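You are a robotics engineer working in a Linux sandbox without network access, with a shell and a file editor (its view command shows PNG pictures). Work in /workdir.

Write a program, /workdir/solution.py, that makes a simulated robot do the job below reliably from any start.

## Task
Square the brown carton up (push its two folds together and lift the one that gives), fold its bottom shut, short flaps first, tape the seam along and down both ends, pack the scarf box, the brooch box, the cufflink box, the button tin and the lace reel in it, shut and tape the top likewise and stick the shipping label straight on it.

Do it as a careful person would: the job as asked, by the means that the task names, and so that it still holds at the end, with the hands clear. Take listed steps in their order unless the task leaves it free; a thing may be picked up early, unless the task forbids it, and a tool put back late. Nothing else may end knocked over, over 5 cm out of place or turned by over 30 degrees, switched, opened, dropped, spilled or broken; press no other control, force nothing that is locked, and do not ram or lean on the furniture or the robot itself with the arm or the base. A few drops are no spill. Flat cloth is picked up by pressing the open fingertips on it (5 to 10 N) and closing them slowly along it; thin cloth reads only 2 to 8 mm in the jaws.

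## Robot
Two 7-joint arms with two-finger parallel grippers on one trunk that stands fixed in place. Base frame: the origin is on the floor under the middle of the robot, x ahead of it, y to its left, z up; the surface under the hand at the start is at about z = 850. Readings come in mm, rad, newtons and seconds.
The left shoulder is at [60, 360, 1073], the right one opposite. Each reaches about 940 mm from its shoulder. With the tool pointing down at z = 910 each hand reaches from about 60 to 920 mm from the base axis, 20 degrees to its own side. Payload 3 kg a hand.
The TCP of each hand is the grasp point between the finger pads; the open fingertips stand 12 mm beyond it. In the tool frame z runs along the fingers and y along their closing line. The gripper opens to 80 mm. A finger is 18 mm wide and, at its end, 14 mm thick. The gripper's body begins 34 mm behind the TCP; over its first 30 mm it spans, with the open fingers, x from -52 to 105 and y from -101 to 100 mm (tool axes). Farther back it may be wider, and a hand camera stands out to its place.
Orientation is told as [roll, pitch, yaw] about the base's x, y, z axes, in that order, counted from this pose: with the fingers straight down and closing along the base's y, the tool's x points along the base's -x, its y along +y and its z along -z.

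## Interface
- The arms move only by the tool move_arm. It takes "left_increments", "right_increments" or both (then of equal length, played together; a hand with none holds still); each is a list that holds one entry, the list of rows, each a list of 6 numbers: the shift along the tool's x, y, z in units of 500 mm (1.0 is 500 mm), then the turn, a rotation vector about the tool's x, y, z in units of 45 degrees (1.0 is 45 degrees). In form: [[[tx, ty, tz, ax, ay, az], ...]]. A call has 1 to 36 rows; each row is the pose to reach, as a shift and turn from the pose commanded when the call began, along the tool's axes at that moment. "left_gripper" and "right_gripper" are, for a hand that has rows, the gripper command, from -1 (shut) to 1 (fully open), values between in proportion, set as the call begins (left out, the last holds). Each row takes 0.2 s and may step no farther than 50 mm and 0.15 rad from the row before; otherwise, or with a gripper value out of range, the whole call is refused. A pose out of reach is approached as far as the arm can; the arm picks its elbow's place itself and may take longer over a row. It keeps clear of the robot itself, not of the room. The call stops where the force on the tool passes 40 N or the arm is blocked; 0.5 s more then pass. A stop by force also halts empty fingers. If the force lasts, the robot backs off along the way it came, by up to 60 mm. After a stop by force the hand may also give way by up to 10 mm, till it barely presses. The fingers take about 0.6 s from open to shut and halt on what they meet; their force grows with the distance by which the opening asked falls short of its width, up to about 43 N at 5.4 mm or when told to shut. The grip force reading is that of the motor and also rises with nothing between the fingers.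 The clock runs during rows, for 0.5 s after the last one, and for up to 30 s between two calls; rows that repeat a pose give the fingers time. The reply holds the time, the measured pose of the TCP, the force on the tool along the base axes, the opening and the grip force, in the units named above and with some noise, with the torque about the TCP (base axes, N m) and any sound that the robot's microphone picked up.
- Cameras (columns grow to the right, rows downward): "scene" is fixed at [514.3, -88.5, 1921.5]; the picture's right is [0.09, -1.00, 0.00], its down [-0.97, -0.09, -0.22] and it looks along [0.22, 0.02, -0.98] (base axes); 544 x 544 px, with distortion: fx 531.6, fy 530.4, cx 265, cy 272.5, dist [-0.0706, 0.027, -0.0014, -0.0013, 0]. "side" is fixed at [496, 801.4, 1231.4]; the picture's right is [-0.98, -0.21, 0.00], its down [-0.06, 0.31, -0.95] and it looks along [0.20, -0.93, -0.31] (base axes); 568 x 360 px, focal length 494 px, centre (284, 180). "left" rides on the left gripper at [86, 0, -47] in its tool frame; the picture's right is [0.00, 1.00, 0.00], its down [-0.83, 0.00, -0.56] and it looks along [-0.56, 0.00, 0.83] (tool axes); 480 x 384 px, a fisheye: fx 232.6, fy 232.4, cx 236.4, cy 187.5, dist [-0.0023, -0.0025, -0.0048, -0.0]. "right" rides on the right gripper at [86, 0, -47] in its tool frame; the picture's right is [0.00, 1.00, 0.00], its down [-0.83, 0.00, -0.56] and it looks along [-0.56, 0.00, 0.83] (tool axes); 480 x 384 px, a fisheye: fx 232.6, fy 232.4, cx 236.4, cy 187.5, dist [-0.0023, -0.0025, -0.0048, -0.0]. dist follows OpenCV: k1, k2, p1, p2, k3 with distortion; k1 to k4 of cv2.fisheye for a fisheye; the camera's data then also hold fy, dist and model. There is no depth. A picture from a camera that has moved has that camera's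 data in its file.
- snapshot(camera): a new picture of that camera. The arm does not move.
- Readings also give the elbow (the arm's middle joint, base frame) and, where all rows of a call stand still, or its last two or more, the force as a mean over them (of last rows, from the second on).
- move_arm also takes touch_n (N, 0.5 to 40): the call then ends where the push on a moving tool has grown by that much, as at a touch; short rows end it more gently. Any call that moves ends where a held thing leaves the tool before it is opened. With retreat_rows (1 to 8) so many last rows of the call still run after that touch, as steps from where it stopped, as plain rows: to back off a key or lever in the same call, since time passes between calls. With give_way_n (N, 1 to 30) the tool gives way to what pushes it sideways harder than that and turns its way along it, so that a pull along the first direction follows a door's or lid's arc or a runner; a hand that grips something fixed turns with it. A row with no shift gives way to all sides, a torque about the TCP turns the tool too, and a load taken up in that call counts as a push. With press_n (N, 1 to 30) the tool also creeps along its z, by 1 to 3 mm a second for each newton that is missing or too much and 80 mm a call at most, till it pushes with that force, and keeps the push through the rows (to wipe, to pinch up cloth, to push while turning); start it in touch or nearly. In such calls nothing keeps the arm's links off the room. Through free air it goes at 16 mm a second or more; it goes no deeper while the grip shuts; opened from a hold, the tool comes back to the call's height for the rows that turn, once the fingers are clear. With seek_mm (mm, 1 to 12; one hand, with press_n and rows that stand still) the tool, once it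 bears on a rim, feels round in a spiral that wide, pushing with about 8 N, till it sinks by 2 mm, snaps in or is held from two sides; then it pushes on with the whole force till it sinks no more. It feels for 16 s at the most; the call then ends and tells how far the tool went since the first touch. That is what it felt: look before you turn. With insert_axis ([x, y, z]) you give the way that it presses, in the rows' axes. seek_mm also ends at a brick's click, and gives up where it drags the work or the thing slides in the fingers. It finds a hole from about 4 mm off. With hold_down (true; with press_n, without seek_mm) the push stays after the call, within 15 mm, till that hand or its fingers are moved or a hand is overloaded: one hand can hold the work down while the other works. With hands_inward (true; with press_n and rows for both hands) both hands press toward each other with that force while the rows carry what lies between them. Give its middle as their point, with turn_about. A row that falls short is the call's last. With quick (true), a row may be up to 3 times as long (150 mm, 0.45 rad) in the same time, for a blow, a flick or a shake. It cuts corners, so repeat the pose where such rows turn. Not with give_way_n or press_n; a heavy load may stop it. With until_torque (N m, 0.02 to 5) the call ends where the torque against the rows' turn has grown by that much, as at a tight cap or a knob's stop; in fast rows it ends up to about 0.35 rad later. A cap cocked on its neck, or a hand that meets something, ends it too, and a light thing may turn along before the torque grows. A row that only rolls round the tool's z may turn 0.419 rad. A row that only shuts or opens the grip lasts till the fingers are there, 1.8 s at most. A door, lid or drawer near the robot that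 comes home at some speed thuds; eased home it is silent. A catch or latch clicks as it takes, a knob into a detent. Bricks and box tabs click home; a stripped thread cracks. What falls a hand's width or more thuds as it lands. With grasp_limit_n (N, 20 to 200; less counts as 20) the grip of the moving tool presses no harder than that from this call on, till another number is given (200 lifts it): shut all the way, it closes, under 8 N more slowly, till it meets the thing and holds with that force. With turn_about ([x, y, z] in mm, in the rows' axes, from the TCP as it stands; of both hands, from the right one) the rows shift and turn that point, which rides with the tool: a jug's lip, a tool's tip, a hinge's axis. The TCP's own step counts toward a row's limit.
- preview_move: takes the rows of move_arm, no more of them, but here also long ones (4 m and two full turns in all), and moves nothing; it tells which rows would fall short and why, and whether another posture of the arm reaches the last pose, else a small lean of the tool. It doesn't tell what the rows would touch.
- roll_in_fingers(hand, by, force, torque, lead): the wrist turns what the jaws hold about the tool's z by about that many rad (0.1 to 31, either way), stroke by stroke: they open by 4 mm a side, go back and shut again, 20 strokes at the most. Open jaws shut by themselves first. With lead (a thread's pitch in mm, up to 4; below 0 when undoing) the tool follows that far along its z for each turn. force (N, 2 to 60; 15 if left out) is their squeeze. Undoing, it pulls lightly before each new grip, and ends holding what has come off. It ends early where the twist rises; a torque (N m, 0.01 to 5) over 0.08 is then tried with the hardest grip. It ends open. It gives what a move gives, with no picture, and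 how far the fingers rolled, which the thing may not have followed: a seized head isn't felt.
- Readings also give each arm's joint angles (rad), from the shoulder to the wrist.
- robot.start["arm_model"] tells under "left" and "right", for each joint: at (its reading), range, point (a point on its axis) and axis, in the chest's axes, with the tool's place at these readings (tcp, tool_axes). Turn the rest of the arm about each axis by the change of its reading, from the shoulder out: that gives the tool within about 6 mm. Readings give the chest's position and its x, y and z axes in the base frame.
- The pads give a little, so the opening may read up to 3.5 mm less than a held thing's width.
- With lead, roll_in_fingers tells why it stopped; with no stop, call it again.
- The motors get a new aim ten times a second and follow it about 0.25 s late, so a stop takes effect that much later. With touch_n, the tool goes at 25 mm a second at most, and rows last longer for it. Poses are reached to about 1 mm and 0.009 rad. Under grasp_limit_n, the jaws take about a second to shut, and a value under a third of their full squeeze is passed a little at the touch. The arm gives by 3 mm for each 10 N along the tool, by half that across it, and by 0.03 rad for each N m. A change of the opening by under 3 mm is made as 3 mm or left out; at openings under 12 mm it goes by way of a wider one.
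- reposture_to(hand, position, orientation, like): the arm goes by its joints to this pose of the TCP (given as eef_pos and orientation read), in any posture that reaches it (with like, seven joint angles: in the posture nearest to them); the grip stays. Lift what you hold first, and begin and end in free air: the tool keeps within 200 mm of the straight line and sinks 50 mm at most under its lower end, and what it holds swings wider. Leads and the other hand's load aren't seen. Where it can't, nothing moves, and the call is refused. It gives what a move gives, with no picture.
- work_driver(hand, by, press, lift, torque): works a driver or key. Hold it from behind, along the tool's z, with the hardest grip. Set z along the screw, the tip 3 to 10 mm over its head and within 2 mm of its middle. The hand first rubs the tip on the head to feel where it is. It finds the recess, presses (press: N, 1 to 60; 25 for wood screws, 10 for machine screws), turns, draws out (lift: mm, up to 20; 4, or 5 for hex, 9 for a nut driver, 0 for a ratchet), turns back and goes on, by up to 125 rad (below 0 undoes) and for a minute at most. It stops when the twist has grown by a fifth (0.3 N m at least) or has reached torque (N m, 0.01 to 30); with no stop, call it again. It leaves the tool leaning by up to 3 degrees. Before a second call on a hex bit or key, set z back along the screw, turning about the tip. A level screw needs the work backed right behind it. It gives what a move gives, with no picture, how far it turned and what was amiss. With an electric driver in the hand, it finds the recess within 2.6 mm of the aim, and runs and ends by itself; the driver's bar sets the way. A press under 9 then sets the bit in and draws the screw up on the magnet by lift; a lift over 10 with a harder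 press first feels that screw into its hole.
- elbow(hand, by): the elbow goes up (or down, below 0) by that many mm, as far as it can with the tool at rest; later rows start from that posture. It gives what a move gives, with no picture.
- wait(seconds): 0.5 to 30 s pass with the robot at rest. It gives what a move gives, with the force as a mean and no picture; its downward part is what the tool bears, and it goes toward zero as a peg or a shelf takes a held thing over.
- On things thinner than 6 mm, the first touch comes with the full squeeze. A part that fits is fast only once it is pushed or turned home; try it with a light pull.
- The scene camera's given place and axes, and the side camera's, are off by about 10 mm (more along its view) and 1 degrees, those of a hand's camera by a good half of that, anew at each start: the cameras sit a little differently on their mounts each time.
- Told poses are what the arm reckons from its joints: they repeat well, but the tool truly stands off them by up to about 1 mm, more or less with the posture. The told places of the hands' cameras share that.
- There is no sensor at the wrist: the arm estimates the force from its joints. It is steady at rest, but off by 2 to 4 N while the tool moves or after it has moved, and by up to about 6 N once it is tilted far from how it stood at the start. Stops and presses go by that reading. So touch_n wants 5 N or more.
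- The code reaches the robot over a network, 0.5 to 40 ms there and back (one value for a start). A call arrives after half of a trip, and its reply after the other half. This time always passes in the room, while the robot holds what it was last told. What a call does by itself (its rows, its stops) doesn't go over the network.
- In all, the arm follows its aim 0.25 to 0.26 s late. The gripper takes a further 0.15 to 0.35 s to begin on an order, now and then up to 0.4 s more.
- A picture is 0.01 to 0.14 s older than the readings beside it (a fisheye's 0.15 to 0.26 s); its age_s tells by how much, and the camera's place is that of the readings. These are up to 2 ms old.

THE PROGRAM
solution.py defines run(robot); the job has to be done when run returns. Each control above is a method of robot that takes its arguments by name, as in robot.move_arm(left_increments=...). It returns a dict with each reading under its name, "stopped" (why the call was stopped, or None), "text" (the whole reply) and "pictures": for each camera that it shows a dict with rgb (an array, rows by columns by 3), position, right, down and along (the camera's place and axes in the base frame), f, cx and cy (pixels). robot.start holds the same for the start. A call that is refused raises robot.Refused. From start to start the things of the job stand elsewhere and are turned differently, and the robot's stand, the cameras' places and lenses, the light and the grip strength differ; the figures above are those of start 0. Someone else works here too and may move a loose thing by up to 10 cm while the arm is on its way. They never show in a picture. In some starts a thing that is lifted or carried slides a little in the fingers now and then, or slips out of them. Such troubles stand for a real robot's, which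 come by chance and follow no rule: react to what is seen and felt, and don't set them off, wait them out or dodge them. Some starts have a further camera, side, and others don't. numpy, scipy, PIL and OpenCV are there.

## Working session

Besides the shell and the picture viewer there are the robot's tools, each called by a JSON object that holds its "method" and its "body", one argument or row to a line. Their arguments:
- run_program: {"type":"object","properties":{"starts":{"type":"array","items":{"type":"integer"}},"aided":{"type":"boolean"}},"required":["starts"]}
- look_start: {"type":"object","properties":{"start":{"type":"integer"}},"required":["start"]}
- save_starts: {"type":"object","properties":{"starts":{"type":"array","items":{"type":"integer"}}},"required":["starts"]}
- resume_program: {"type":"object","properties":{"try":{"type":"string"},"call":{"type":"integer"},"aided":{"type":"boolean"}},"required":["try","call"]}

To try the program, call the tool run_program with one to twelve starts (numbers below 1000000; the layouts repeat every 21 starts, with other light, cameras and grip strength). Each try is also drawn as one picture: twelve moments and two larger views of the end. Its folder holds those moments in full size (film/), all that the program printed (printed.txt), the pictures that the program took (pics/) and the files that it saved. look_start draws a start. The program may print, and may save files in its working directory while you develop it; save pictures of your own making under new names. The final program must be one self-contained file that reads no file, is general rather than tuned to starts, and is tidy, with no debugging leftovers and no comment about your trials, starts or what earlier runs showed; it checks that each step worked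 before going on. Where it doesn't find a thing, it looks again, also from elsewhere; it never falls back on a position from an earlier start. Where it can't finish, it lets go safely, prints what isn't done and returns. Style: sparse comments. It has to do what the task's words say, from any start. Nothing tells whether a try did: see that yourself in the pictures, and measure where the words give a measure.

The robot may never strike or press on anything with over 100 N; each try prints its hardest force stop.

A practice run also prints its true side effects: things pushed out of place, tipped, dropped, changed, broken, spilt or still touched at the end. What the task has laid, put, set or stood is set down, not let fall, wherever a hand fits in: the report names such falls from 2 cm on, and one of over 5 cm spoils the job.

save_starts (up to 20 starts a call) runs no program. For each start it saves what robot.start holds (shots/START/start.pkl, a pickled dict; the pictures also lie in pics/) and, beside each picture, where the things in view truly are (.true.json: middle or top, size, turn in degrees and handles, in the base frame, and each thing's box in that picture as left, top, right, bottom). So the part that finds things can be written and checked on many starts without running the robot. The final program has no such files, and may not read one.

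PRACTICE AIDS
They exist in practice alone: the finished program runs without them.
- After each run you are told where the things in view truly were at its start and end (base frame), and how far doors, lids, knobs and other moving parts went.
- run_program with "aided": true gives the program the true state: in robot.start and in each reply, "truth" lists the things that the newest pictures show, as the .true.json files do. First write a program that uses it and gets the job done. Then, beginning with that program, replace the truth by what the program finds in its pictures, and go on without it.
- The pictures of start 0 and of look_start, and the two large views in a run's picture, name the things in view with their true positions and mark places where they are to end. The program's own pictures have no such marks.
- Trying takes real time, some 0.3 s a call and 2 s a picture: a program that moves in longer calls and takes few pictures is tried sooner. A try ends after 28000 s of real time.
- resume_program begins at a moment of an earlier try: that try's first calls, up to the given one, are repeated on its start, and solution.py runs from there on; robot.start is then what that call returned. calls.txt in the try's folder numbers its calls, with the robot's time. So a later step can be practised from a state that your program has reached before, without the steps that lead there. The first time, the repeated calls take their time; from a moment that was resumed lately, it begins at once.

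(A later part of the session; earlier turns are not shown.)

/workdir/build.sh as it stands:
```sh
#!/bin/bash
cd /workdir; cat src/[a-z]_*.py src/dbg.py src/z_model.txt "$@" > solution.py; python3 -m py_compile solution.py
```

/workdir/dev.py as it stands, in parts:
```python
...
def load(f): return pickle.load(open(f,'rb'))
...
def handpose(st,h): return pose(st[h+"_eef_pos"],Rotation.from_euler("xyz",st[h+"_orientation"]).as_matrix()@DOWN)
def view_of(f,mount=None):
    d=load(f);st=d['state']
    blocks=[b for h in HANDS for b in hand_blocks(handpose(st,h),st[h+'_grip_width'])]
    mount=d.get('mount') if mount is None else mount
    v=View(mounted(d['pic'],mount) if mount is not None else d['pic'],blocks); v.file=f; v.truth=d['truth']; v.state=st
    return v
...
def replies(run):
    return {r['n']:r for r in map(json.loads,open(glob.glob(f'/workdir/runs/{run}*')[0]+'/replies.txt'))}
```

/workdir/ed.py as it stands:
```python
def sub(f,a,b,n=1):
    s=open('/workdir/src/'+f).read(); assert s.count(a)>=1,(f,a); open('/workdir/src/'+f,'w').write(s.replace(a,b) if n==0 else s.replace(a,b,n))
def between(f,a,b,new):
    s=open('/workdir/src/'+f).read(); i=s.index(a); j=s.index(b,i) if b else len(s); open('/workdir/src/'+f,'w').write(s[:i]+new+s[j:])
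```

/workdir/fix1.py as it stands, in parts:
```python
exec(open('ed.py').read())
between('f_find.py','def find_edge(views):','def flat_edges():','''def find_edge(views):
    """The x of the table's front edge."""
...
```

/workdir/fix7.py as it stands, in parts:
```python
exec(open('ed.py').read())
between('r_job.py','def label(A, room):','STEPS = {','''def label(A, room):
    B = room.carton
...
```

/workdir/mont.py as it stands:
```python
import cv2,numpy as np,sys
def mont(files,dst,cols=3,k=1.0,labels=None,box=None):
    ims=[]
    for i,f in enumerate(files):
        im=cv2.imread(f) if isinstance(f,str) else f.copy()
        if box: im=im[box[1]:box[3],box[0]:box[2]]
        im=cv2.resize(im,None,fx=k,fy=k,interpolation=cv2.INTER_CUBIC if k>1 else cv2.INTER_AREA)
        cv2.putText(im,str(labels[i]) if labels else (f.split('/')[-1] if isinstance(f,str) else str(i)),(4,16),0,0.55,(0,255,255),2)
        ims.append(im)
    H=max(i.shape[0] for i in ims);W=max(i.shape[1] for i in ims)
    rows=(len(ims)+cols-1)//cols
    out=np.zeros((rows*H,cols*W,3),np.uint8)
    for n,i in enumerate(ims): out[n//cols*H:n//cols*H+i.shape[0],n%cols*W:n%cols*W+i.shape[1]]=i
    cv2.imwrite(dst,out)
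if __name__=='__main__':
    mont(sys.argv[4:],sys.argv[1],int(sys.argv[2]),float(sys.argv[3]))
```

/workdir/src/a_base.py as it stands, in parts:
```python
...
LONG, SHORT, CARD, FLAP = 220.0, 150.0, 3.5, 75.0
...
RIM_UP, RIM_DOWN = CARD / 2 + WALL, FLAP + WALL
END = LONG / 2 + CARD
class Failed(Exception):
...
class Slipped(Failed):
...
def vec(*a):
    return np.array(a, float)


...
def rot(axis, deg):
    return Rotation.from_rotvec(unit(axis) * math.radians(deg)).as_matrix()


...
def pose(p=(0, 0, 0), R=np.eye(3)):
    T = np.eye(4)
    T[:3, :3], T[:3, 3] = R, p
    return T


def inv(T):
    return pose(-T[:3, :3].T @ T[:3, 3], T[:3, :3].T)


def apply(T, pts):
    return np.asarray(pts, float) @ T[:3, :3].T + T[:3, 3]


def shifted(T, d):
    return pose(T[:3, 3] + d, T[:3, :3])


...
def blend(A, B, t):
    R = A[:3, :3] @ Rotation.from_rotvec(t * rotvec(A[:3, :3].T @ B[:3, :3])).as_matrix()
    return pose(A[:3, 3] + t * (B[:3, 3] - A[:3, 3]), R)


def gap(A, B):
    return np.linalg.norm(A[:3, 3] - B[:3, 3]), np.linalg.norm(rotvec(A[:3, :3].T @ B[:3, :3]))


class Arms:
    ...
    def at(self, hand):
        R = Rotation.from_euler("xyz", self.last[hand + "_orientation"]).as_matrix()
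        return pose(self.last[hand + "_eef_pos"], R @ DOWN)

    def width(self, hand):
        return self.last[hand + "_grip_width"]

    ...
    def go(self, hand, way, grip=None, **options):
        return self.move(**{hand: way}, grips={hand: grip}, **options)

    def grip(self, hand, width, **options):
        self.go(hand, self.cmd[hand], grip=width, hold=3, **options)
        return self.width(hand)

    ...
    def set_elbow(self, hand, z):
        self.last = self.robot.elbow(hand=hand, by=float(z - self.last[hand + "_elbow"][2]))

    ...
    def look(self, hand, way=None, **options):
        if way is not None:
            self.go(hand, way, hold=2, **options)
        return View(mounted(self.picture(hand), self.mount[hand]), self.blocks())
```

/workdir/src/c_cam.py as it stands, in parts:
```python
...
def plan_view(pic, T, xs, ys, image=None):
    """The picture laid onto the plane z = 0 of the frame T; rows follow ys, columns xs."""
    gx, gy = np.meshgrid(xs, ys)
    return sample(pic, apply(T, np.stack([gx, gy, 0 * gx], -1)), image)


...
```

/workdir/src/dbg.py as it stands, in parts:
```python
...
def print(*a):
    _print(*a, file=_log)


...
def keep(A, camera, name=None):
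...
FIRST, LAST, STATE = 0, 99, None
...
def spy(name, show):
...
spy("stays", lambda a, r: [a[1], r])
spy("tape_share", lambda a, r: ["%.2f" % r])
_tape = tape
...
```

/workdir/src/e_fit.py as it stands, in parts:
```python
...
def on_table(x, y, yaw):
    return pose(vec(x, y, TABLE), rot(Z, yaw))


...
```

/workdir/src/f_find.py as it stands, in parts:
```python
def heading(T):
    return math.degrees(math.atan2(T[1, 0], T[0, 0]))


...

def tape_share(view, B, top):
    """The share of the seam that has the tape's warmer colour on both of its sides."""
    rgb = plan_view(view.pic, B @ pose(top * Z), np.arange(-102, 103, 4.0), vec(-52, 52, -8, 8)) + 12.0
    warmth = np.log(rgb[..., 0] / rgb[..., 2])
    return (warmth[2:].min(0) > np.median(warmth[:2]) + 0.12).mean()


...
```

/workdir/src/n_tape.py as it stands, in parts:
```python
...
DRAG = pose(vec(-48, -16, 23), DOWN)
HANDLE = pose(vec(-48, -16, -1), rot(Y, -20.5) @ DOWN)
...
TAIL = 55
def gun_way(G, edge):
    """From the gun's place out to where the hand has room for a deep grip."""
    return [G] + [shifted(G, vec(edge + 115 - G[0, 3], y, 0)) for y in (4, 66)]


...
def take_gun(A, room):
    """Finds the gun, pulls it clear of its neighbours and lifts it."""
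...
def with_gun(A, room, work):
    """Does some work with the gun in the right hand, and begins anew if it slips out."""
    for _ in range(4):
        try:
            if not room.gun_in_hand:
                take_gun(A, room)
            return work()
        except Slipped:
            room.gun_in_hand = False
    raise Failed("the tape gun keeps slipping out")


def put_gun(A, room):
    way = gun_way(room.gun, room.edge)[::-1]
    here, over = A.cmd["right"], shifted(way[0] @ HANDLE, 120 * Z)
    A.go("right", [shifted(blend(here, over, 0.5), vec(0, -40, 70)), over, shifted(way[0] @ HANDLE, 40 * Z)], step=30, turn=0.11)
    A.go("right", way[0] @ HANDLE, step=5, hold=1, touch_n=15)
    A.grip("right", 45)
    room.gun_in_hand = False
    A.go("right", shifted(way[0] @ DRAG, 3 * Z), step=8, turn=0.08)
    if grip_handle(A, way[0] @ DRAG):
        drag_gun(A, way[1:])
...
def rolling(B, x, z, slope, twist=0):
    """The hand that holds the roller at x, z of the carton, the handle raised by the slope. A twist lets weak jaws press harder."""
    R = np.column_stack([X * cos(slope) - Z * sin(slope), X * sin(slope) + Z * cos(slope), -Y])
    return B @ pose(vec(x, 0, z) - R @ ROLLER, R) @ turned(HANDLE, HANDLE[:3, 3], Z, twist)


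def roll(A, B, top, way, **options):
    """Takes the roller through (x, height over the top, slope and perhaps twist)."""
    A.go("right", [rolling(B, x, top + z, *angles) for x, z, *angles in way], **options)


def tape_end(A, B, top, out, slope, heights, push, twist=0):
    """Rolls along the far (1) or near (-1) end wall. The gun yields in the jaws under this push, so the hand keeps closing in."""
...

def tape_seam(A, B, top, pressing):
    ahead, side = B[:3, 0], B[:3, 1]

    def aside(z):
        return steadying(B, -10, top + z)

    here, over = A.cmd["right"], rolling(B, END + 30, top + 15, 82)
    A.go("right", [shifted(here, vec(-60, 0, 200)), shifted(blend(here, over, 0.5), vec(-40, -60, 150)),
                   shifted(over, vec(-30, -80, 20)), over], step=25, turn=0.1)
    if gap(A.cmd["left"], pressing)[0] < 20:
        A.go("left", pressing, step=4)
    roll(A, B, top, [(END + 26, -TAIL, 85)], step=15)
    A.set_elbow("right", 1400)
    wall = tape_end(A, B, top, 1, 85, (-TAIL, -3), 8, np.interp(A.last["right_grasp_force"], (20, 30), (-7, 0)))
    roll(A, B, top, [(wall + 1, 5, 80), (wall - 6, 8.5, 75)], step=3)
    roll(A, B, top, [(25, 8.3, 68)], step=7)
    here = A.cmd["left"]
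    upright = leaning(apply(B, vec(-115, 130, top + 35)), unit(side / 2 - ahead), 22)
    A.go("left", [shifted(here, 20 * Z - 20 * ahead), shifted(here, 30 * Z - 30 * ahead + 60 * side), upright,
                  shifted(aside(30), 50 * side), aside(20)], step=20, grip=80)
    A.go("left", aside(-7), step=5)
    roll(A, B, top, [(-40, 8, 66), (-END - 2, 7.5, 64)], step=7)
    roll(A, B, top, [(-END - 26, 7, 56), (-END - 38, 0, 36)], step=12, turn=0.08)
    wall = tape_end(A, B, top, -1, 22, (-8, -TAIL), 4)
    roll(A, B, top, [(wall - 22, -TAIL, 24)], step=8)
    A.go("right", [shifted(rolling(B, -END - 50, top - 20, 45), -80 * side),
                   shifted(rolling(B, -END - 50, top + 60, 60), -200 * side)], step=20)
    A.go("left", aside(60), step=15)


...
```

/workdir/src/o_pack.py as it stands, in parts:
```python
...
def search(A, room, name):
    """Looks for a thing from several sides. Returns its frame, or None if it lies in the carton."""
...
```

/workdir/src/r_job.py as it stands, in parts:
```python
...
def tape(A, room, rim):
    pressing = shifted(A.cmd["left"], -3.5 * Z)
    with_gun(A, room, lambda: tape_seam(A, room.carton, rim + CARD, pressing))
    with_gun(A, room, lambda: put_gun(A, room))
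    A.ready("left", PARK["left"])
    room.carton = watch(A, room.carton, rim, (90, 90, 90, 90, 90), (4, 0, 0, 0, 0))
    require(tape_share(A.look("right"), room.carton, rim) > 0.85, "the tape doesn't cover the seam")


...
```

```bash
cd /workdir && cat > t51.py <<'E'
exec(open("dev.py").read())
# gun's centre and handle in the nominal gun frame, over all calls that hold it
for d in sorted(sum([glob.glob(f"runs/{a}*") for a in sys.argv[1:]],[])):
    try: L=list(open(d+"/replies.txt"))
    except FileNotFoundError: continue
    print("##",d[5:])
    for l in L:
        r=json.loads(l);w=r['where']
        g=[t for t in r.get('truth') or [] if t['name']=='red tape gun']
        if not g or 'handles' not in g[0] or not 20<r['right_grip_width']<35: continue
        G=handpose(r,'right')@inv(HANDLE)
        c=apply(inv(G),g[0]['centre']);h=apply(inv(G),g[0]['handles'][0]);e=c-h
        print(r['n'],w,'c',c.round(),'h',h.round(),'pry %.0f pivot %.0f'%(math.degrees(math.atan2(e[1],e[0]))-10.5,math.degrees(math.atan2(e[2],np.hypot(*e[:2])))),'w',r['right_grip_width'],'g',r['right_grasp_force'])
E
python3 t51.py 083 | head -9; python3 t51.py 082 | sed -n 1,14p; ls runs/083_start63; python3 mont.py v/a.png 2 1 runs/083_start63/p01_right.png runs/083_start63/p02_left.png runs/083_start63/p03_right.png runs/083_start63/p04_scene.png
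```

```text
## 083_start63
1 tape_end:1058 c [ -7.   1. -35.] h [-98. -16. -15.] pry -0 pivot -12 w 21.8 g 21.7
2 tape_end:1059 c [ -7.   2. -34.] h [-98. -16. -15.] pry 1 pivot -11 w 21.8 g 21.9
3 tape_end:1061 c [ -4.   8. -24.] h [-94. -23. -26.] pry 9 pivot 1 w 24.4 g 21.9
4 tape_end:1064 c [  1.   1. -23.] h [-93. -15. -25.] pry -0 pivot 1 w 21.8 g 21.9
5 tape_end:1058 c [  0.   2. -23.] h [-93. -16. -26.] pry 0 pivot 1 w 21.8 g 22.0
6 tape_end:1059 c [  0.   3. -23.] h [-93. -16. -26.] pry 1 pivot 2 w 21.8 g 21.7
7 tape_end:1061 c [ -1.  11. -23.] h [-89. -24. -27.] pry 11 pivot 3 w 25.5 g 21.6
8 main:1789 c [  5.   5. -21.] h [-87. -18. -28.] pry 4 pivot 5 w 22.9 g 22.0
## 082_start63
131 grip_handle:977 c [ 6.  1. -6.] h [-82. -16. -38.] pry 1 pivot 20 w 21.8 g 22.1
132 drag_gun:984 c [ 6.  2. -6.] h [-81. -16. -38.] pry 1 pivot 20 w 21.8 g 22.1
136 grip_handle:977 c [ 2.  1. -0.] h [-91. -16.  -1.] pry -0 pivot 0 w 21.8 g 22.1
137 take_gun:1010 c [2. 1. 0.] h [-92. -16.  -0.] pry -0 pivot 0 w 21.8 g 21.7
138 tape_seam:1080 c [ 1.  2. -1.] h [-93. -16.  -1.] pry 1 pivot 0 w 21.8 g 21.6
139 tape_seam:1083 c [ 1.  2. -1.] h [-93. -17.  -1.] pry 1 pivot 0 w 21.8 g 22.0
140 tape_seam:1084 c [ 0.  1. -1.] h [-92. -16.  -1.] pry 0 pivot -0 w 21.8 g 21.4
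141 tape_seam:1085 c [ 0.  1. -1.] h [-92. -16.  -1.] pry 0 pivot 0 w 21.8 g 22.0
142 tape_end:1058 c [ 0.  1. -1.] h [-92. -16.  -1.] pry 0 pivot 0 w 21.8 g 22.1
143 tape_end:1059 c [ 0.  2. -0.] h [-93. -16.  -1.] pry 0 pivot 0 w 21.8 g 22.3
144 tape_end:1061 c [ 0.  7. -0.] h [-91. -21.  -2.] pry 7 pivot 1 w 24.1 g 22.3
145 tape_seam:1087 c [ 3.  3. -1.] h [-90. -17.  -1.] pry 2 pivot 0 w 22.2 g 22.0
146 tape_seam:1088 c [ 2.  8. -1.] h [-89. -22.  -1.] pry 8 pivot -0 w 24.4 g 22.3
calls.txt
film
film.png
log.txt
p01_right.pkl
p01_right.png
p02_left.pkl
p02_left.png
p03_right.pkl
p03_right.png
p04_scene.pkl
p04_scene.png
pics
printed.txt
replies.txt
solution.py
```

View /workdir/v/a.png

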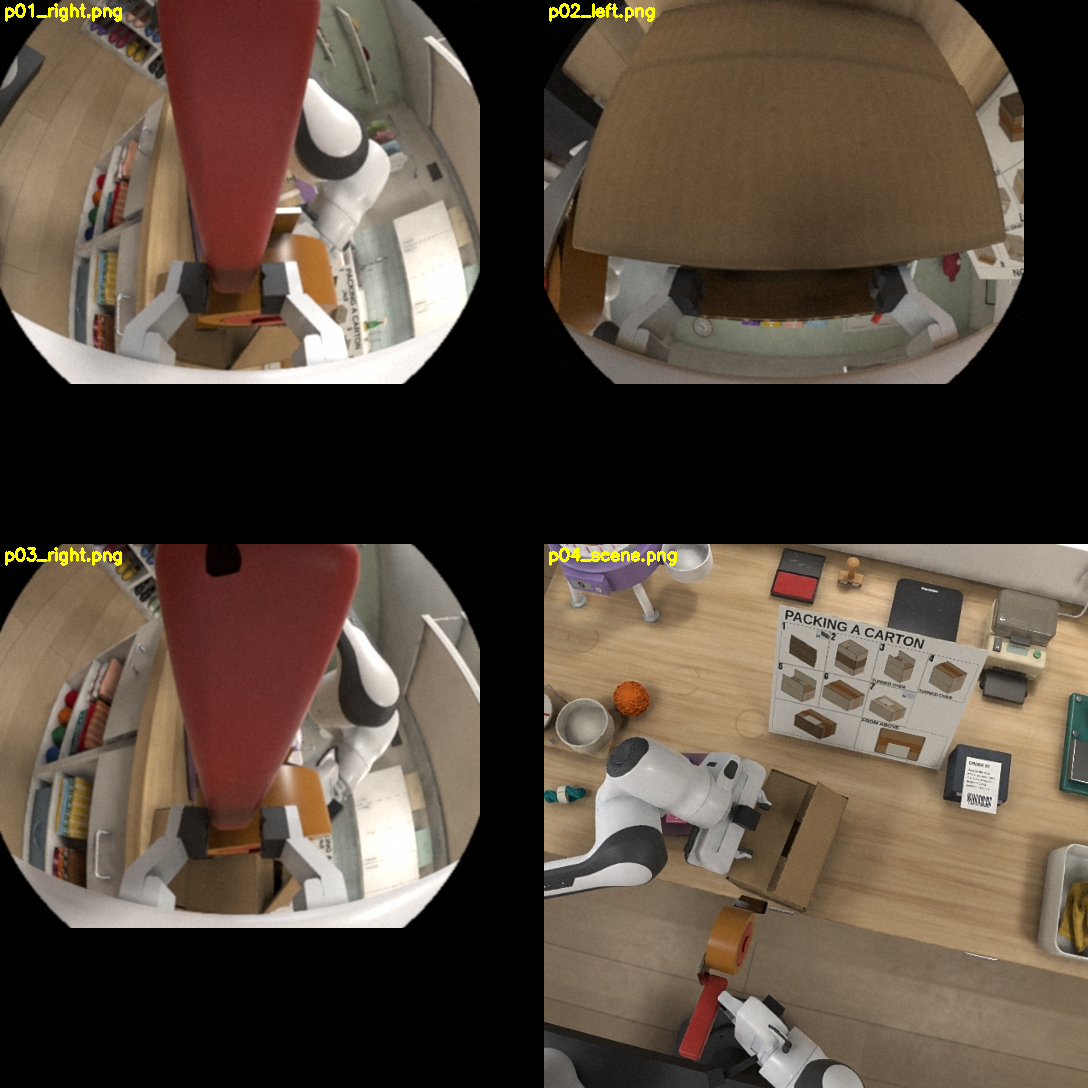

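```bash
cd /workdir && cat > t52.py <<'E'
exec(open("dev.py").read())
# shifts of the gun in the hand between calls
n=0
for d in sorted(glob.glob("runs/0[7-9]*_start*")):
    try: L=list(open(d+"/replies.txt"))
    except FileNotFoundError: continue
    prev=None
    for l in L:
        if not re.search(r'"where": "(tape_|put_gun|take_gun|grip_handle|drag)',l[:60]): prev=None; continue
        r=json.loads(l);w=r['where']
        if 'left the tool' in r['text']: print(d[5:],r['n'],w,'LOST',np.round(r['right_eef_pos']))
        g=[t for t in r.get('truth') or [] if t['name']=='red tape gun']
        if not 20<r['right_grip_width']<35 or w.startswith('drag'): prev=None; continue
        if not g or 'handles' not in g[0]: continue
        G=handpose(r,'right')@inv(HANDLE)
        c=apply(inv(G),g[0]['centre']);h=apply(inv(G),g[0]['handles'][0]);e=c-h
        piv=math.degrees(math.atan2(e[2],np.hypot(*e[:2]))); mid=(c+h)/2
        if w.startswith('grip_handle') and piv>15: prev=None; continue
        if prev is None: n+=1
        elif abs(mid[2]-prev[0][2])>2.5 or abs(piv-prev[1])>3 or abs(mid[0]-prev[0][0])>6:
            print(d[5:],r['n'],w,'g%.0f'%r['right_grasp_force'],'grip point',prev[0].round(),'->',mid.round(),'pivot %.0f -> %.0f'%(prev[1],piv),'w',r['right_grip_width'], [x for x in r['text'].split('\n') if 'heard' in x or 'stopped' in x])
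        prev=mid,piv
print(n,'holds')
E
python3 t52.py | cut -c1-220
```

```text
073_start27 144 put_gun:948 g24 grip point [-42.  -7.  -0.] -> [-43.  -8.  -1.] pivot 1 -> -3 w 22.0 []
073_start27 345 put_gun:948 g23 grip point [-41.  -7.   1.] -> [-41.  -9.  -0.] pivot -0 -> -4 w 22.0 []
073_start37 347 put_gun:948 g31 grip point [-44.  -7.  -1.] -> [-44.  -7.   2.] pivot -0 -> 18 w 22.1 []
073_start37 348 put_gun:949 g31 grip point [-44.  -7.   2.] -> [-44.  -7.   5.] pivot 18 -> 18 w 21.8 []
076_start41 138 tape_seam:1044 LOST [ 581. -495. 1032.]
076_start52 131 take_gun:988 g32 grip point [-48.  -7.  -2.] -> [-50.  -7. -31.] pivot 2 -> 0 w 21.6 []
076_start52 132 tape_seam:1044 LOST [ 597. -395.  975.]
077_start38 32 put_gun:1015 g21 grip point [-36.  -8.   1.] -> [-35.  -8.  -3.] pivot 1 -> -12 w 22.0 []
077_start38 33 put_gun:1016 g21 grip point [-35.  -8.  -3.] -> [-34.  -7.  -1.] pivot -12 -> -0 w 22.0 []
078_start38 154 put_gun:1015 g21 grip point [-37.  -8.   0.] -> [-36.  -7.  -3.] pivot 1 -> -12 w 22.0 []
078_start38 155 put_gun:1016 g22 grip point [-36.  -7.  -3.] -> [-35.  -7.  -2.] pivot -12 -> -0 w 22.0 []
078_start45 148 tape_end:1043 g26 grip point [-45.  -6.  -1.] -> [-41.  -7.   1.] pivot 5 -> 8 w 22.6 []
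078_start45 161 put_gun:1016 g26 grip point [-38.  -8.  -2.] -> [-38.  -7.  -1.] pivot -8 -> 0 w 21.8 []
080_start38 150 put_gun:1021 g21 grip point [-36.  -8.   1.] -> [-35.  -7.  -3.] pivot 1 -> -12 w 22.0 []
080_start38 151 put_gun:1022 g21 grip point [-35.  -7.  -3.] -> [-34.  -7.  -1.] pivot -12 -> -0 w 22.0 []
080_start38 371 put_gun:1021 g21 grip point [-38.  -8.   1.] -> [-37.  -7.  -3.] pivot -0 -> -13 w 22.0 []
080_start38 372 put_gun:1022 g21 grip point [-37.  -7.  -3.] -> [-36.  -7.  -1.] pivot -13 -> -1 w 22.0 []
080_start45 131 tape_seam:1071 LOST [ 776. -208. 1247.]
080_start48 152 put_gun:1021 g25 grip point [-40.  -7.  -0.] -> [-39.  -7.  -1.] pivot 1 -> -5 w 22.1 []
080_start48 153 put_gun:1022 g25 grip point [-39.  -7.  -1.] -> [-39.  -6.  -0.] pivot -5 -> -1 w 22.1 []
080_start53 132 tape_seam:1071 LOST [ 586. -396. 1022.]
080_start55 152 put_gun:1021 g25 grip point [-41.  -7.  -0.] -> [-40.  -7.  -1.] pivot 1 -> -4 w 22.0 []
080_start55 153 put_gun:1022 g25 grip point [-40.  -7.  -1.] -> [-40.  -7.  -1.] pivot -4 -> -1 w 22.0 []
082_start63 157 put_gun:1030 g22 grip point [-38.  -7.  -0.] -> [-37.  -7.  -3.] pivot 1 -> -12 w 21.8 []
082_start63 158 put_gun:1031 g22 grip point [-37.  -7.  -3.] -> [-35.  -7.  -1.] pivot -12 -> -0 w 21.8 []
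083_start63 3 tape_end:1061 g22 grip point [-53.  -7. -25.] -> [-49.  -7. -25.] pivot -11 -> 1 w 24.4 []
083_start63 18 tape_end:1064 g22 grip point [-37.  -9. -25.] -> [-39. -10. -26.] pivot 4 -> -3 w 22.9 []
083_start63 20 tape_end:1059 g22 grip point [-39. -10. -26.] -> [-40. -11. -27.] pivot -3 -> -7 w 24.1 []
083_start63 21 tape_end:1061 g22 grip point [-40. -11. -27.] -> [-43. -12. -28.] pivot -7 -> -15 w 24.8 []
083_start63 23 tape_end:1058 g22 grip point [-42. -13. -28.] -> [-40. -11. -28.] pivot -15 -> -8 w 23.3 []
083_start63 24 tape_end:1059 g22 grip point [-40. -11. -28.] -> [-42. -10. -29.] pivot -8 -> -14 w 23.3 []
083_start63 25 tape_end:1061 g22 grip point [-42. -10. -29.] -> [-44. -12. -31.] pivot -14 -> -21 w 24.1 []
083_start63 26 tape_end:1064 g22 grip point [-44. -12. -31.] -> [-38.  -9. -27.] pivot -21 -> -3 w 22.6 []
86 holds
```

```bash
cd /workdir && cat > t53.py <<'E'
exec(open("dev.py").read())
out=[]
for f in sorted(glob.glob("runs/0[6-9]*_start*/p*_right.pkl")):
    d=load(f);st=d['state']
    if 20<st['right_grip_width']<35 and st['right_grasp_force']>10:
        g=[t for t in d.get('truth') or [] if t['name']=='red tape gun']
        s=''
        if g and 'handles' in g[0]:
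            G=handpose(st,'right')@inv(HANDLE);c=apply(inv(G),g[0]['centre']);h=apply(inv(G),g[0]['handles'][0]);s=f'{c.round()} {h.round()}'
        print(f,np.round(st['right_eef_pos']),st['right_grip_width'],s)
E
python3 t53.py
```

```text
runs/071_start1/p03_right.pkl [ 658. -496.  907.] 22.1 [-3.  1.  1.] [-96. -16.  -3.]
runs/071_start1/p04_right.pkl [ 830.  -63. 1258.] 22.1 [-3.  1.  2.] [-97. -16.  -2.]
runs/071_start1/p05_right.pkl [ 426.  -24. 1150.] 22.4 [-2. -0.  1.] [-95. -14.  -3.]
runs/071_start1/p06_right.pkl [ 426.  -24. 1150.] 22.4 [-2. -0.  1.] [-95. -14.  -3.]
runs/071_start1/p07_right.pkl [ 406.  -23. 1125.] 23.8 [ 0. -3.  2.] [-94. -11.  -3.]
runs/071_start1/p08_right.pkl [ 406.  -23. 1125.] 23.8 [ 0. -3.  2.] [-94. -11.  -3.]
runs/071_start1/p09_right.pkl [ 390.  -21. 1096.] 24.4 [ 0. -4.  3.] [-95. -10.  -4.]
runs/071_start1/p10_right.pkl [ 390.  -21. 1096.] 24.4 [ 0. -4.  3.] [-95. -10.  -4.]
runs/073_start23/p20_right.pkl [ 428.   -3. 1152.] 22.0 [ 1.  1. -1.] [-93. -16.  -3.]
runs/076_start38/p20_right.pkl [ 829.  -55. 1214.] 22.0 [5. 2. 0.] [-89. -16.  -1.]
runs/078_start45/p20_right.pkl [ 380.  -49. 1073.] 26.6 [  8. -11.  12.] [-84.  -7.  -9.]
runs/083_start63/p01_right.pkl [ 392.  -26. 1165.] 22.2 [  9.  -0. -22.] [-85. -16. -28.]
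runs/083_start63/p03_right.pkl [ 375.  -24. 1074.] 22.6 [  9.  -3. -30.] [-85. -15. -25.]
```

```bash
cd /workdir && python3 mont.py v/a.png 4 1 runs/071_start1/p03_right.png runs/071_start1/p04_right.png runs/071_start1/p05_right.png runs/071_start1/p09_right.png runs/073_start23/p20_right.png runs/076_start38/p20_right.png runs/078_start45/p20_right.png runs/083_start63/p01_right.png
```

```text
(no output)
```

View /workdir/v/a.png

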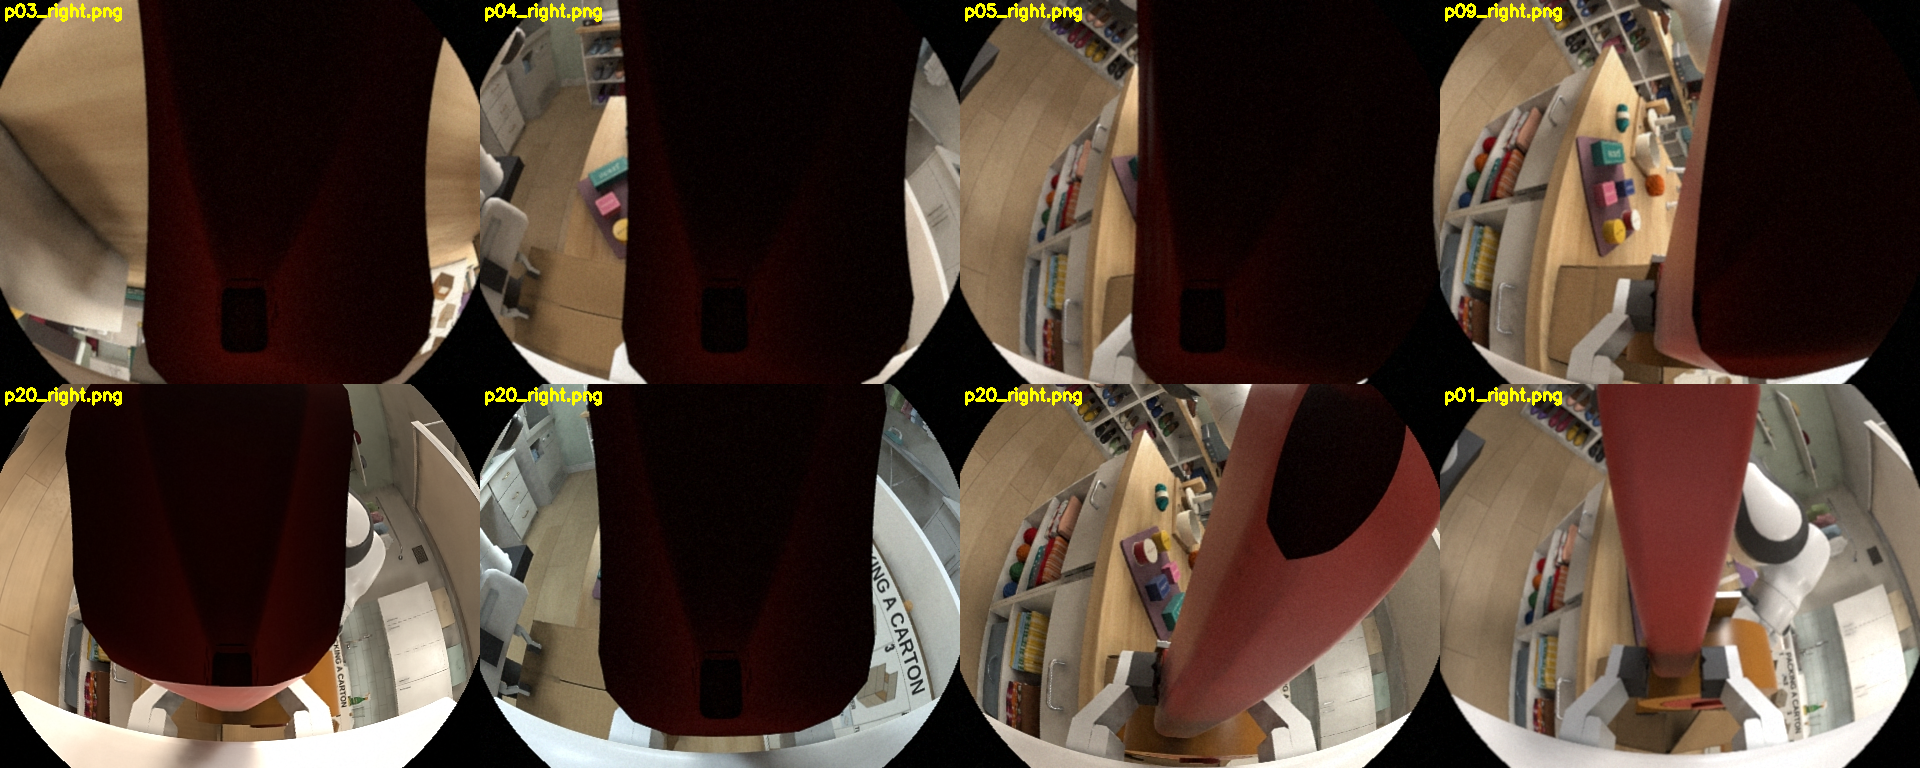

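```bash
cd /workdir && cat > exp/e41.py <<'E'

def frame_from_hand(A, top):
    H = A.at("right")
    yaw = heading(H @ inv(rolling(np.eye(4), END + 26, top - TAIL, 85)))
    d = H[:3, 3] - rolling(on_table(0, 0, yaw), END + 26, top - TAIL, 85)[:3, 3]
    return on_table(d[0], d[1], yaw)


def main(A):
    global _room
    top = RIM_DOWN + CARD
    B = frame_from_hand(A, top)
    _room = types.SimpleNamespace(gun_out=False, gun_in_hand=False)
    A.cmd["right"] = rolling(B, END + 26, top - TAIL, 85)
    keep(A, "right"); keep(A, "left")
    A.go("right", rolling(B, END + 30, top + 15, 82), hold=2)
    keep(A, "right"); keep(A, "left"); keep(A, "scene")
E
./build.sh exp/e41.py
```

```text
(no output)
```

{"method": "resume_program", "body": {
  "try": "081_start63",
  "call": 141,
  "aided": true
}}

```text
start 63: the program ran to its end; ended at 288 s after 6 calls; force stops 0; side effects: pc carton back bottom is still touched; pc carton front bottom is still touched; pc gun is still touched; picture: runs/084_start63/film.png
truly, at the start (base frame, mm): brown carton middle [748.0, -86.0, 852.0], turned -102.0 degrees; scarf box middle [729.0, 293.0, 872.0], turned 11.0 degrees; brown carton inside top [705.0, -77.0, 928.0], turned -102.0 degrees; brooch box middle [698.0, 200.0, 871.0], turned 11.0 degrees; cufflink box middle [793.0, 219.0, 873.0], turned 11.0 degrees; button tin middle [715.0, 119.0, 873.0], turned 11.0 degrees; lace reel middle [809.0, 138.0, 873.0], turned 11.0 degrees; shipping label middle [895.0, -420.0, 925.0], turned -88.0 degrees; brown carton back bottom flap middle [630.0, -214.0, 861.0], turned to 0.0 degrees (shut 90.0, open 0.0); brown carton right bottom flap middle [626.0, -249.0, 854.0], turned to -0.0 degrees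 (shut 90.0, open 0.0); brown carton back wall middle [717.0, -233.0, 861.0], turned to 178.0 degrees (shut 90.0, open 0.0); brown carton front bottom flap middle [661.0, -68.0, 852.0], turned to 0.0 degrees (shut 90.0, open 0.0); brown carton left bottom flap middle [672.0, -34.0, 858.0], turned to 0.0 degrees (shut 90.0, open 0.0); brown carton left wall middle [756.0, -52.0, 858.0], turned to 2.0 degrees (shut 90.0, open 0.0); brown carton back top flap middle [804.0, -251.0, 861.0], turned to 0.0 degrees (shut 90.0, open 0.0); order board middle [746.0, 210.0, 854.0], turned 11.0 degrees
truly, at the end (base frame, mm): brown carton middle [664.0, -137.0, 977.0], turned -6.0 degrees; scarf box middle [729.0, 293.0, 872.0], turned 11.0 degrees; brown carton inside top [673.0, -61.0, 1021.0], turned -6.0 degrees; brooch box middle [699.0, 200.0, 871.0], turned 11.0 degrees; cufflink box middle [793.0, 219.0, 873.0], turned 11.0 degrees; button tin middle [715.0, 124.0, 873.0], turned 11.0 degrees; lace reel middle [809.0, 138.0, 873.0], turned 11.0 degrees; shipping label middle [895.0, -420.0, 925.0], turned -88.0 degrees; brown carton left bottom flap middle [601.0, -53.0, 1023.0], turned to 90.0 degrees (shut 90.0, open 0.0); brown carton left wall middle [563.0, -48.0, 976.0], turned to 89.2 degrees (shut 90.0, open 0.0); red tape gun middle [849.0, -45.0, 1196.0], turned 49.0 degrees; brown carton back bottom flap middle [679.0, -23.0, 1027.0], turned to 90.3 degrees (shut 90.0, open 0.0); brown carton front bottom flap middle [668.0, -99.0, 1027.0], turned to 90.3 degrees (shut 90.0, open 0.0); brown carton back wall middle [684.0, 15.0, 977.0], turned to 90.8 degrees (shut 90.0, open 0.0); brown carton left top flap middle [563.0, -48.0, 891.0], turned to 0.0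 degrees (shut 90.0, open 0.0); brown carton right bottom flap middle [747.0, -69.0, 1024.0], turned to 90.0 degrees (shut 90.0, open 0.0)
truly, parts that move: brown carton back bottom flap turns from 90 (shut) to 0 (open) degrees: 0 at the start, 0 to 90.3 on the way, 90.3 at the end; brown carton right bottom flap turns from 90 (shut) to 0 (open) degrees: -0 at the start, -0 to 90 on the way, 90 at the end; brown carton back wall turns from 90 (shut) to 0 (open) degrees: 178 at the start, 90.8 to 178 on the way, 90.8 at the end; brown carton front bottom flap turns from 90 (shut) to 0 (open) degrees: 0 at the start, 0 to 90.3 on the way, 90.3 at the end; brown carton left bottom flap turns from 90 (shut) to 0 (open) degrees: 0 at the start, 0 to 90 on the way, 90 at the end; brown carton left wall turns from 90 (shut) to 0 (open) degrees: 2 at the start, 2 to 89.2 on the way, 89.2 at the end; brown carton back top flap turns from 90 (shut) to 0 (open) degrees: 0 at the start, 0 to 0 on the way, 0 at the end; brown carton left top flap turns from 90 (shut) to 0 (open) degrees: 0 at the start, 0 to 0 on the way, 0 at the end
```

```bash
cd /workdir; python3 mont.py v/a.png 3 1 runs/084_start63/p0[1-5]*.png; python3 t51.py 084
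```

```text
## 084_start63
3 main:1784 c [ -6.   2. -34.] h [-98. -16. -16.] pry 0 pivot -11 w 21.8 g 22.2
```

View /workdir/v/a.png

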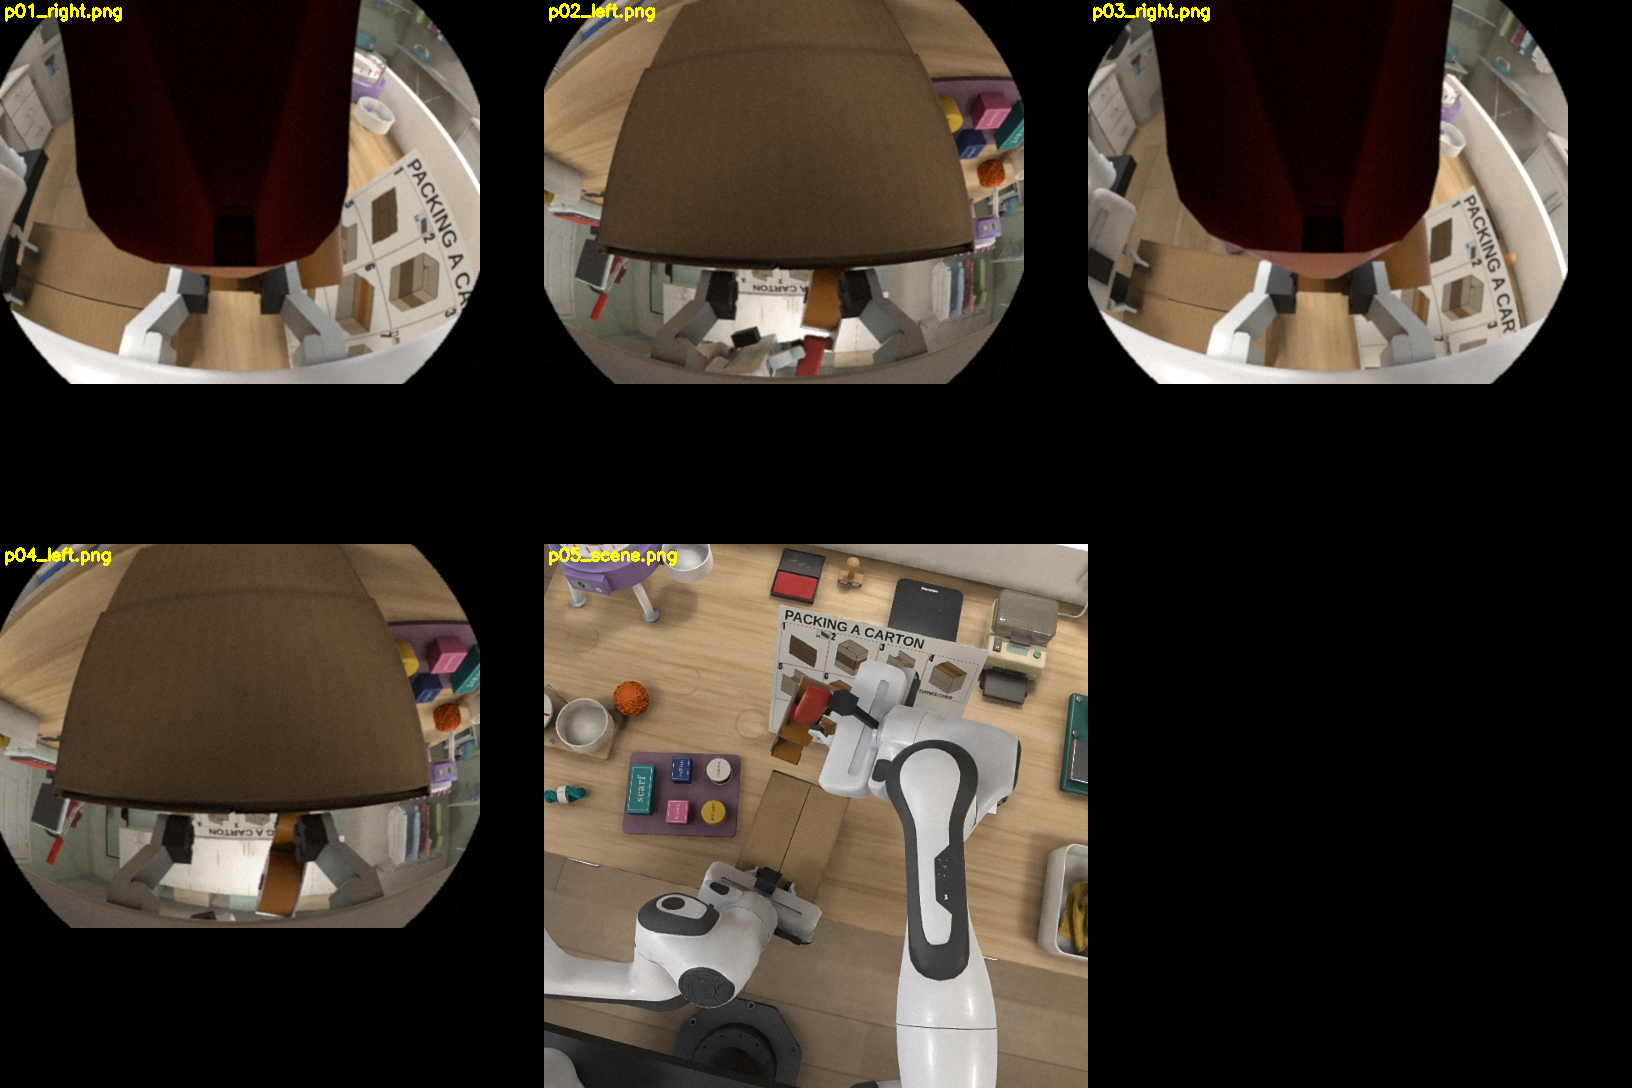

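```bash
cd /workdir && python3 - <<'E'
exec(open('ed.py').read())
sub('f_find.py','''def tape_share(view, B, top):
    """The share of the seam that has the tape's warmer colour on both of its sides."""
    rgb = plan_view(view.pic, B @ pose(top * Z), np.arange(-102, 103, 4.0), vec(-52, 52, -8, 8)) + 12.0
    warmth = np.log(rgb[..., 0] / rgb[..., 2])
    return (warmth[2:].min(0) > np.median(warmth[:2]) + 0.12).mean()
''','''def warmth(view, T, xs, ys):
    """Red over blue on a grid in the frame T; tape has more of it than card or wood."""
    rgb = plan_view(view.pic, T, xs, ys) + 12.0
    return np.log(rgb[..., 0] / rgb[..., 2])


def tape_share(view, B, top):
    """The share of the seam that has tape on both of its sides."""
    warm = warmth(view, B @ pose(top * Z), np.arange(-102, 103, 4.0), vec(-52, 52, -8, 8))
    return (warm[2:].min(0) > np.median(warm[:2]) + 0.12).mean()


def roll_offset(view, G):
    """How far along its axis the tape roll is from where it would be on a gun with the frame G."""
    across = np.arange(-80, 81.0)
    warm = warmth(view, G @ pose(-40 * Y, rot(X, 90)), np.arange(20, 61, 4.0), across).mean(1)
    return across[np.convolve(warm, np.ones(49), "same").argmax()]
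''')
sub('n_tape.py','''    """Does some work with the gun in the right hand, and begins anew if it slips out."""
    for _ in range(4):
        try:
            if not room.gun_in_hand:
                take_gun(A, room)
            return work()
        except Slipped:
            room.gun_in_hand = False
    raise Failed("the tape gun keeps slipping out")


def put_gun(A, room):
    way = gun_way(room.gun, room.edge)[::-1]
    here, over = A.cmd["right"], shifted(way[0] @ HANDLE, 120 * Z)
    A.go("right", [shifted(blend(here, over, 0.5), vec(0, -40, 70)), over, shifted(way[0] @ HANDLE, 40 * Z)], step=30, turn=0.11)
    A.go("right", way[0] @ HANDLE, step=5, hold=1, touch_n=15)
    A.grip("right", 45)
    room.gun_in_hand = False
    A.go("right", shifted(way[0] @ DRAG, 3 * Z), step=8, turn=0.08)
''','''    """Does some work with the gun in the right hand, and begins anew if it slips."""
    for attempt in range(5):
        try:
            if not room.gun_in_hand:
                take_gun(A, room)
            return work(attempt)
        except Slipped:
            if A.width("right") > 15:
                with contextlib.suppress(Slipped):
                    lay_gun(A, room)
            room.gun_in_hand = False
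    raise Failed("the tape gun keeps slipping")


def lay_gun(A, room):
    here, T = A.cmd["right"], gun_way(room.gun, room.edge)[-1] @ HANDLE
    over = shifted(T, 120 * Z)
    A.go("right", [shifted(blend(here, over, 0.5), vec(0, -40, 70)), over, shifted(T, 40 * Z)], step=30, turn=0.11)
    A.go("right", T, step=5, hold=1, touch_n=15)
    A.grip("right", 45)
    room.gun_in_hand = False


def put_gun(A, room):
    way = gun_way(room.gun, room.edge)[::-1]
    lay_gun(A, room)
    A.go("right", shifted(way[0] @ DRAG, 3 * Z), step=8, turn=0.08)
''')
sub('n_tape.py','def tape_seam(A, B, top, pressing):','def tape_seam(A, B, top, pressing, wary):')
between('n_tape.py','''    A.go("right", [shifted(here, vec(-60, 0, 200))''','''    wall = tape_end(A, B, top, 1, 85''','''    way = [shifted(here, vec(-60, 0, 200)), shifted(blend(here, over, 0.5), vec(-40, -60, 150)), shifted(over, vec(-30, -80, 20)), over]
    A.go("right", way, step=25, turn=0.1)
    on_flaps = gap(A.cmd["left"], pressing)[0] < 20
    if on_flaps:
        A.go("left", pressing, step=4)
    roll(A, B, top, [(END + 26, -TAIL, 85)], step=15)
    A.set_elbow("right", 1400)
    if wary and on_flaps and abs(roll_offset(A.look("left"), A.at("right") @ inv(HANDLE))) > 7:
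        A.go("right", way[::-1], step=25, turn=0.1)
        raise Slipped("the tape gun has slid in the fingers")
''')
sub('r_job.py','''    with_gun(A, room, lambda: tape_seam(A, room.carton, rim + CARD, pressing))
    with_gun(A, room, lambda: put_gun(A, room))''','''    with_gun(A, room, lambda attempt: tape_seam(A, room.carton, rim + CARD, pressing, attempt < 3))
    with_gun(A, room, lambda _: put_gun(A, room))''')
sub('dbg.py','spy("tape_share"','spy("roll_offset", lambda a, r: ["%.0f" % r])\nspy("tape_share"')
E
cat > t54.py <<'E'
exec(open("dev.py").read())
mount,room,cmd=load('runs/082_start63/state3.bin')
for f in ('p02','p04'):
    v=view_of(f'runs/084_start63/{f}_left.pkl',mount['left'])
    G=handpose(v.state,'right')@inv(HANDLE)
    print(roll_offset(v,G))
    w=warmth(v, G @ pose(-40 * Y, rot(X, 90)), np.arange(20, 61, 4.0), np.arange(-80,81,5.0)).mean(1); print(w.round(1))
E
python3 t54.py; sed -n '/^def tape_seam/,/^def pinch/p' src/n_tape.py
```

```text
-39.0
[0.2 0.2 0.1 0.2 0.7 1.1 1.2 1.2 1.2 1.2 1.2 1.1 0.7 0.3 0.1 0.1 0.1 0.1 0.1 0.1 0.1 0.1 0.1 0.1 0.1 0.1 0.1 0.1 0.1 0.1 0.1 0.1 0.1]
-43.0
[0.1 0.1 0.3 0.9 1.1 1.1 1.1 1.1 1.1 1.1 1.1 1.1 0.7 0.3 0.1 0.  0.  0.  0.1 0.1 0.1 0.1 0.1 0.1 0.1 0.1 0.1 0.1 0.1 0.1 0.1 0.1 0.1]
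def tape_seam(A, B, top, pressing, wary):
    ahead, side = B[:3, 0], B[:3, 1]

    def aside(z):
        return steadying(B, -10, top + z)

    here, over = A.cmd["right"], rolling(B, END + 30, top + 15, 82)
    way = [shifted(here, vec(-60, 0, 200)), shifted(blend(here, over, 0.5), vec(-40, -60, 150)), shifted(over, vec(-30, -80, 20)), over]
    A.go("right", way, step=25, turn=0.1)
    on_flaps = gap(A.cmd["left"], pressing)[0] < 20
    if on_flaps:
        A.go("left", pressing, step=4)
    roll(A, B, top, [(END + 26, -TAIL, 85)], step=15)
    A.set_elbow("right", 1400)
    if wary and on_flaps and abs(roll_offset(A.look("left"), A.at("right") @ inv(HANDLE))) > 7:
        A.go("right", way[::-1], step=25, turn=0.1)
        raise Slipped("the tape gun has slid in the fingers")
    wall = tape_end(A, B, top, 1, 85, (-TAIL, -3), 8, np.interp(A.last["right_grasp_force"], (20, 30), (-7, 0)))
    roll(A, B, top, [(wall + 1, 5, 80), (wall - 6, 8.5, 75)], step=3)
    roll(A, B, top, [(25, 8.3, 68)], step=7)
    here = A.cmd["left"]
    upright = leaning(apply(B, vec(-115, 130, top + 35)), unit(side / 2 - ahead), 22)
    A.go("left", [shifted(here, 20 * Z - 20 * ahead), shifted(here, 30 * Z - 30 * ahead + 60 * side), upright,
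                  shifted(aside(30), 50 * side), aside(20)], step=20, grip=80)
    A.go("left", aside(-7), step=5)
    roll(A, B, top, [(-40, 8, 66), (-END - 2, 7.5, 64)], step=7)
    roll(A, B, top, [(-END - 26, 7, 56), (-END - 38, 0, 36)], step=12, turn=0.08)
    wall = tape_end(A, B, top, -1, 22, (-8, -TAIL), 4)
    roll(A, B, top, [(wall - 22, -TAIL, 24)], step=8)
    A.go("right", [shifted(rolling(B, -END - 50, top - 20, 45), -80 * side),
                   shifted(rolling(B, -END - 50, top + 60, 60), -200 * side)], step=20)
    A.go("left", aside(60), step=15)


def pinch(P, clear):
```

```bash
cd /workdir && python3 - <<'E'
s=open('/workdir/exp/e41.py').read()
s=s[:s.index('def main')]+f'''STATE = {open('/workdir/runs/082_start63/state3.bin','rb').read()!r}

def main(A):
    global _room
    top = RIM_DOWN + CARD
    A.mount, room, _ = pickle.loads(STATE)
    _room = room
    room.carton = B = frame_from_hand(A, top)
    room.gun_out = room.gun_in_hand = True
    A.cmd["right"] = rolling(B, END + 26, top - TAIL, 85)
    here, over = shifted(gun_way(room.gun, room.edge)[-1] @ HANDLE, 60 * Z), rolling(B, END + 30, top + 15, 82)
    way = [shifted(here, vec(-60, 0, 170)), shifted(blend(here, over, 0.5), vec(-40, -60, 150)), shifted(over, vec(-30, -80, 20)), over]
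    A.go("right", way[::-1] + [shifted(here, 30 * Z)], step=25, turn=0.1)
    A.go("left", shifted(A.cmd["left"], 3.5 * Z))
    tape(A, room, RIM_DOWN)
'''
open('/workdir/exp/e42.py','w').write(s)
E
./build.sh exp/e42.py
```

```text
(no output)
```

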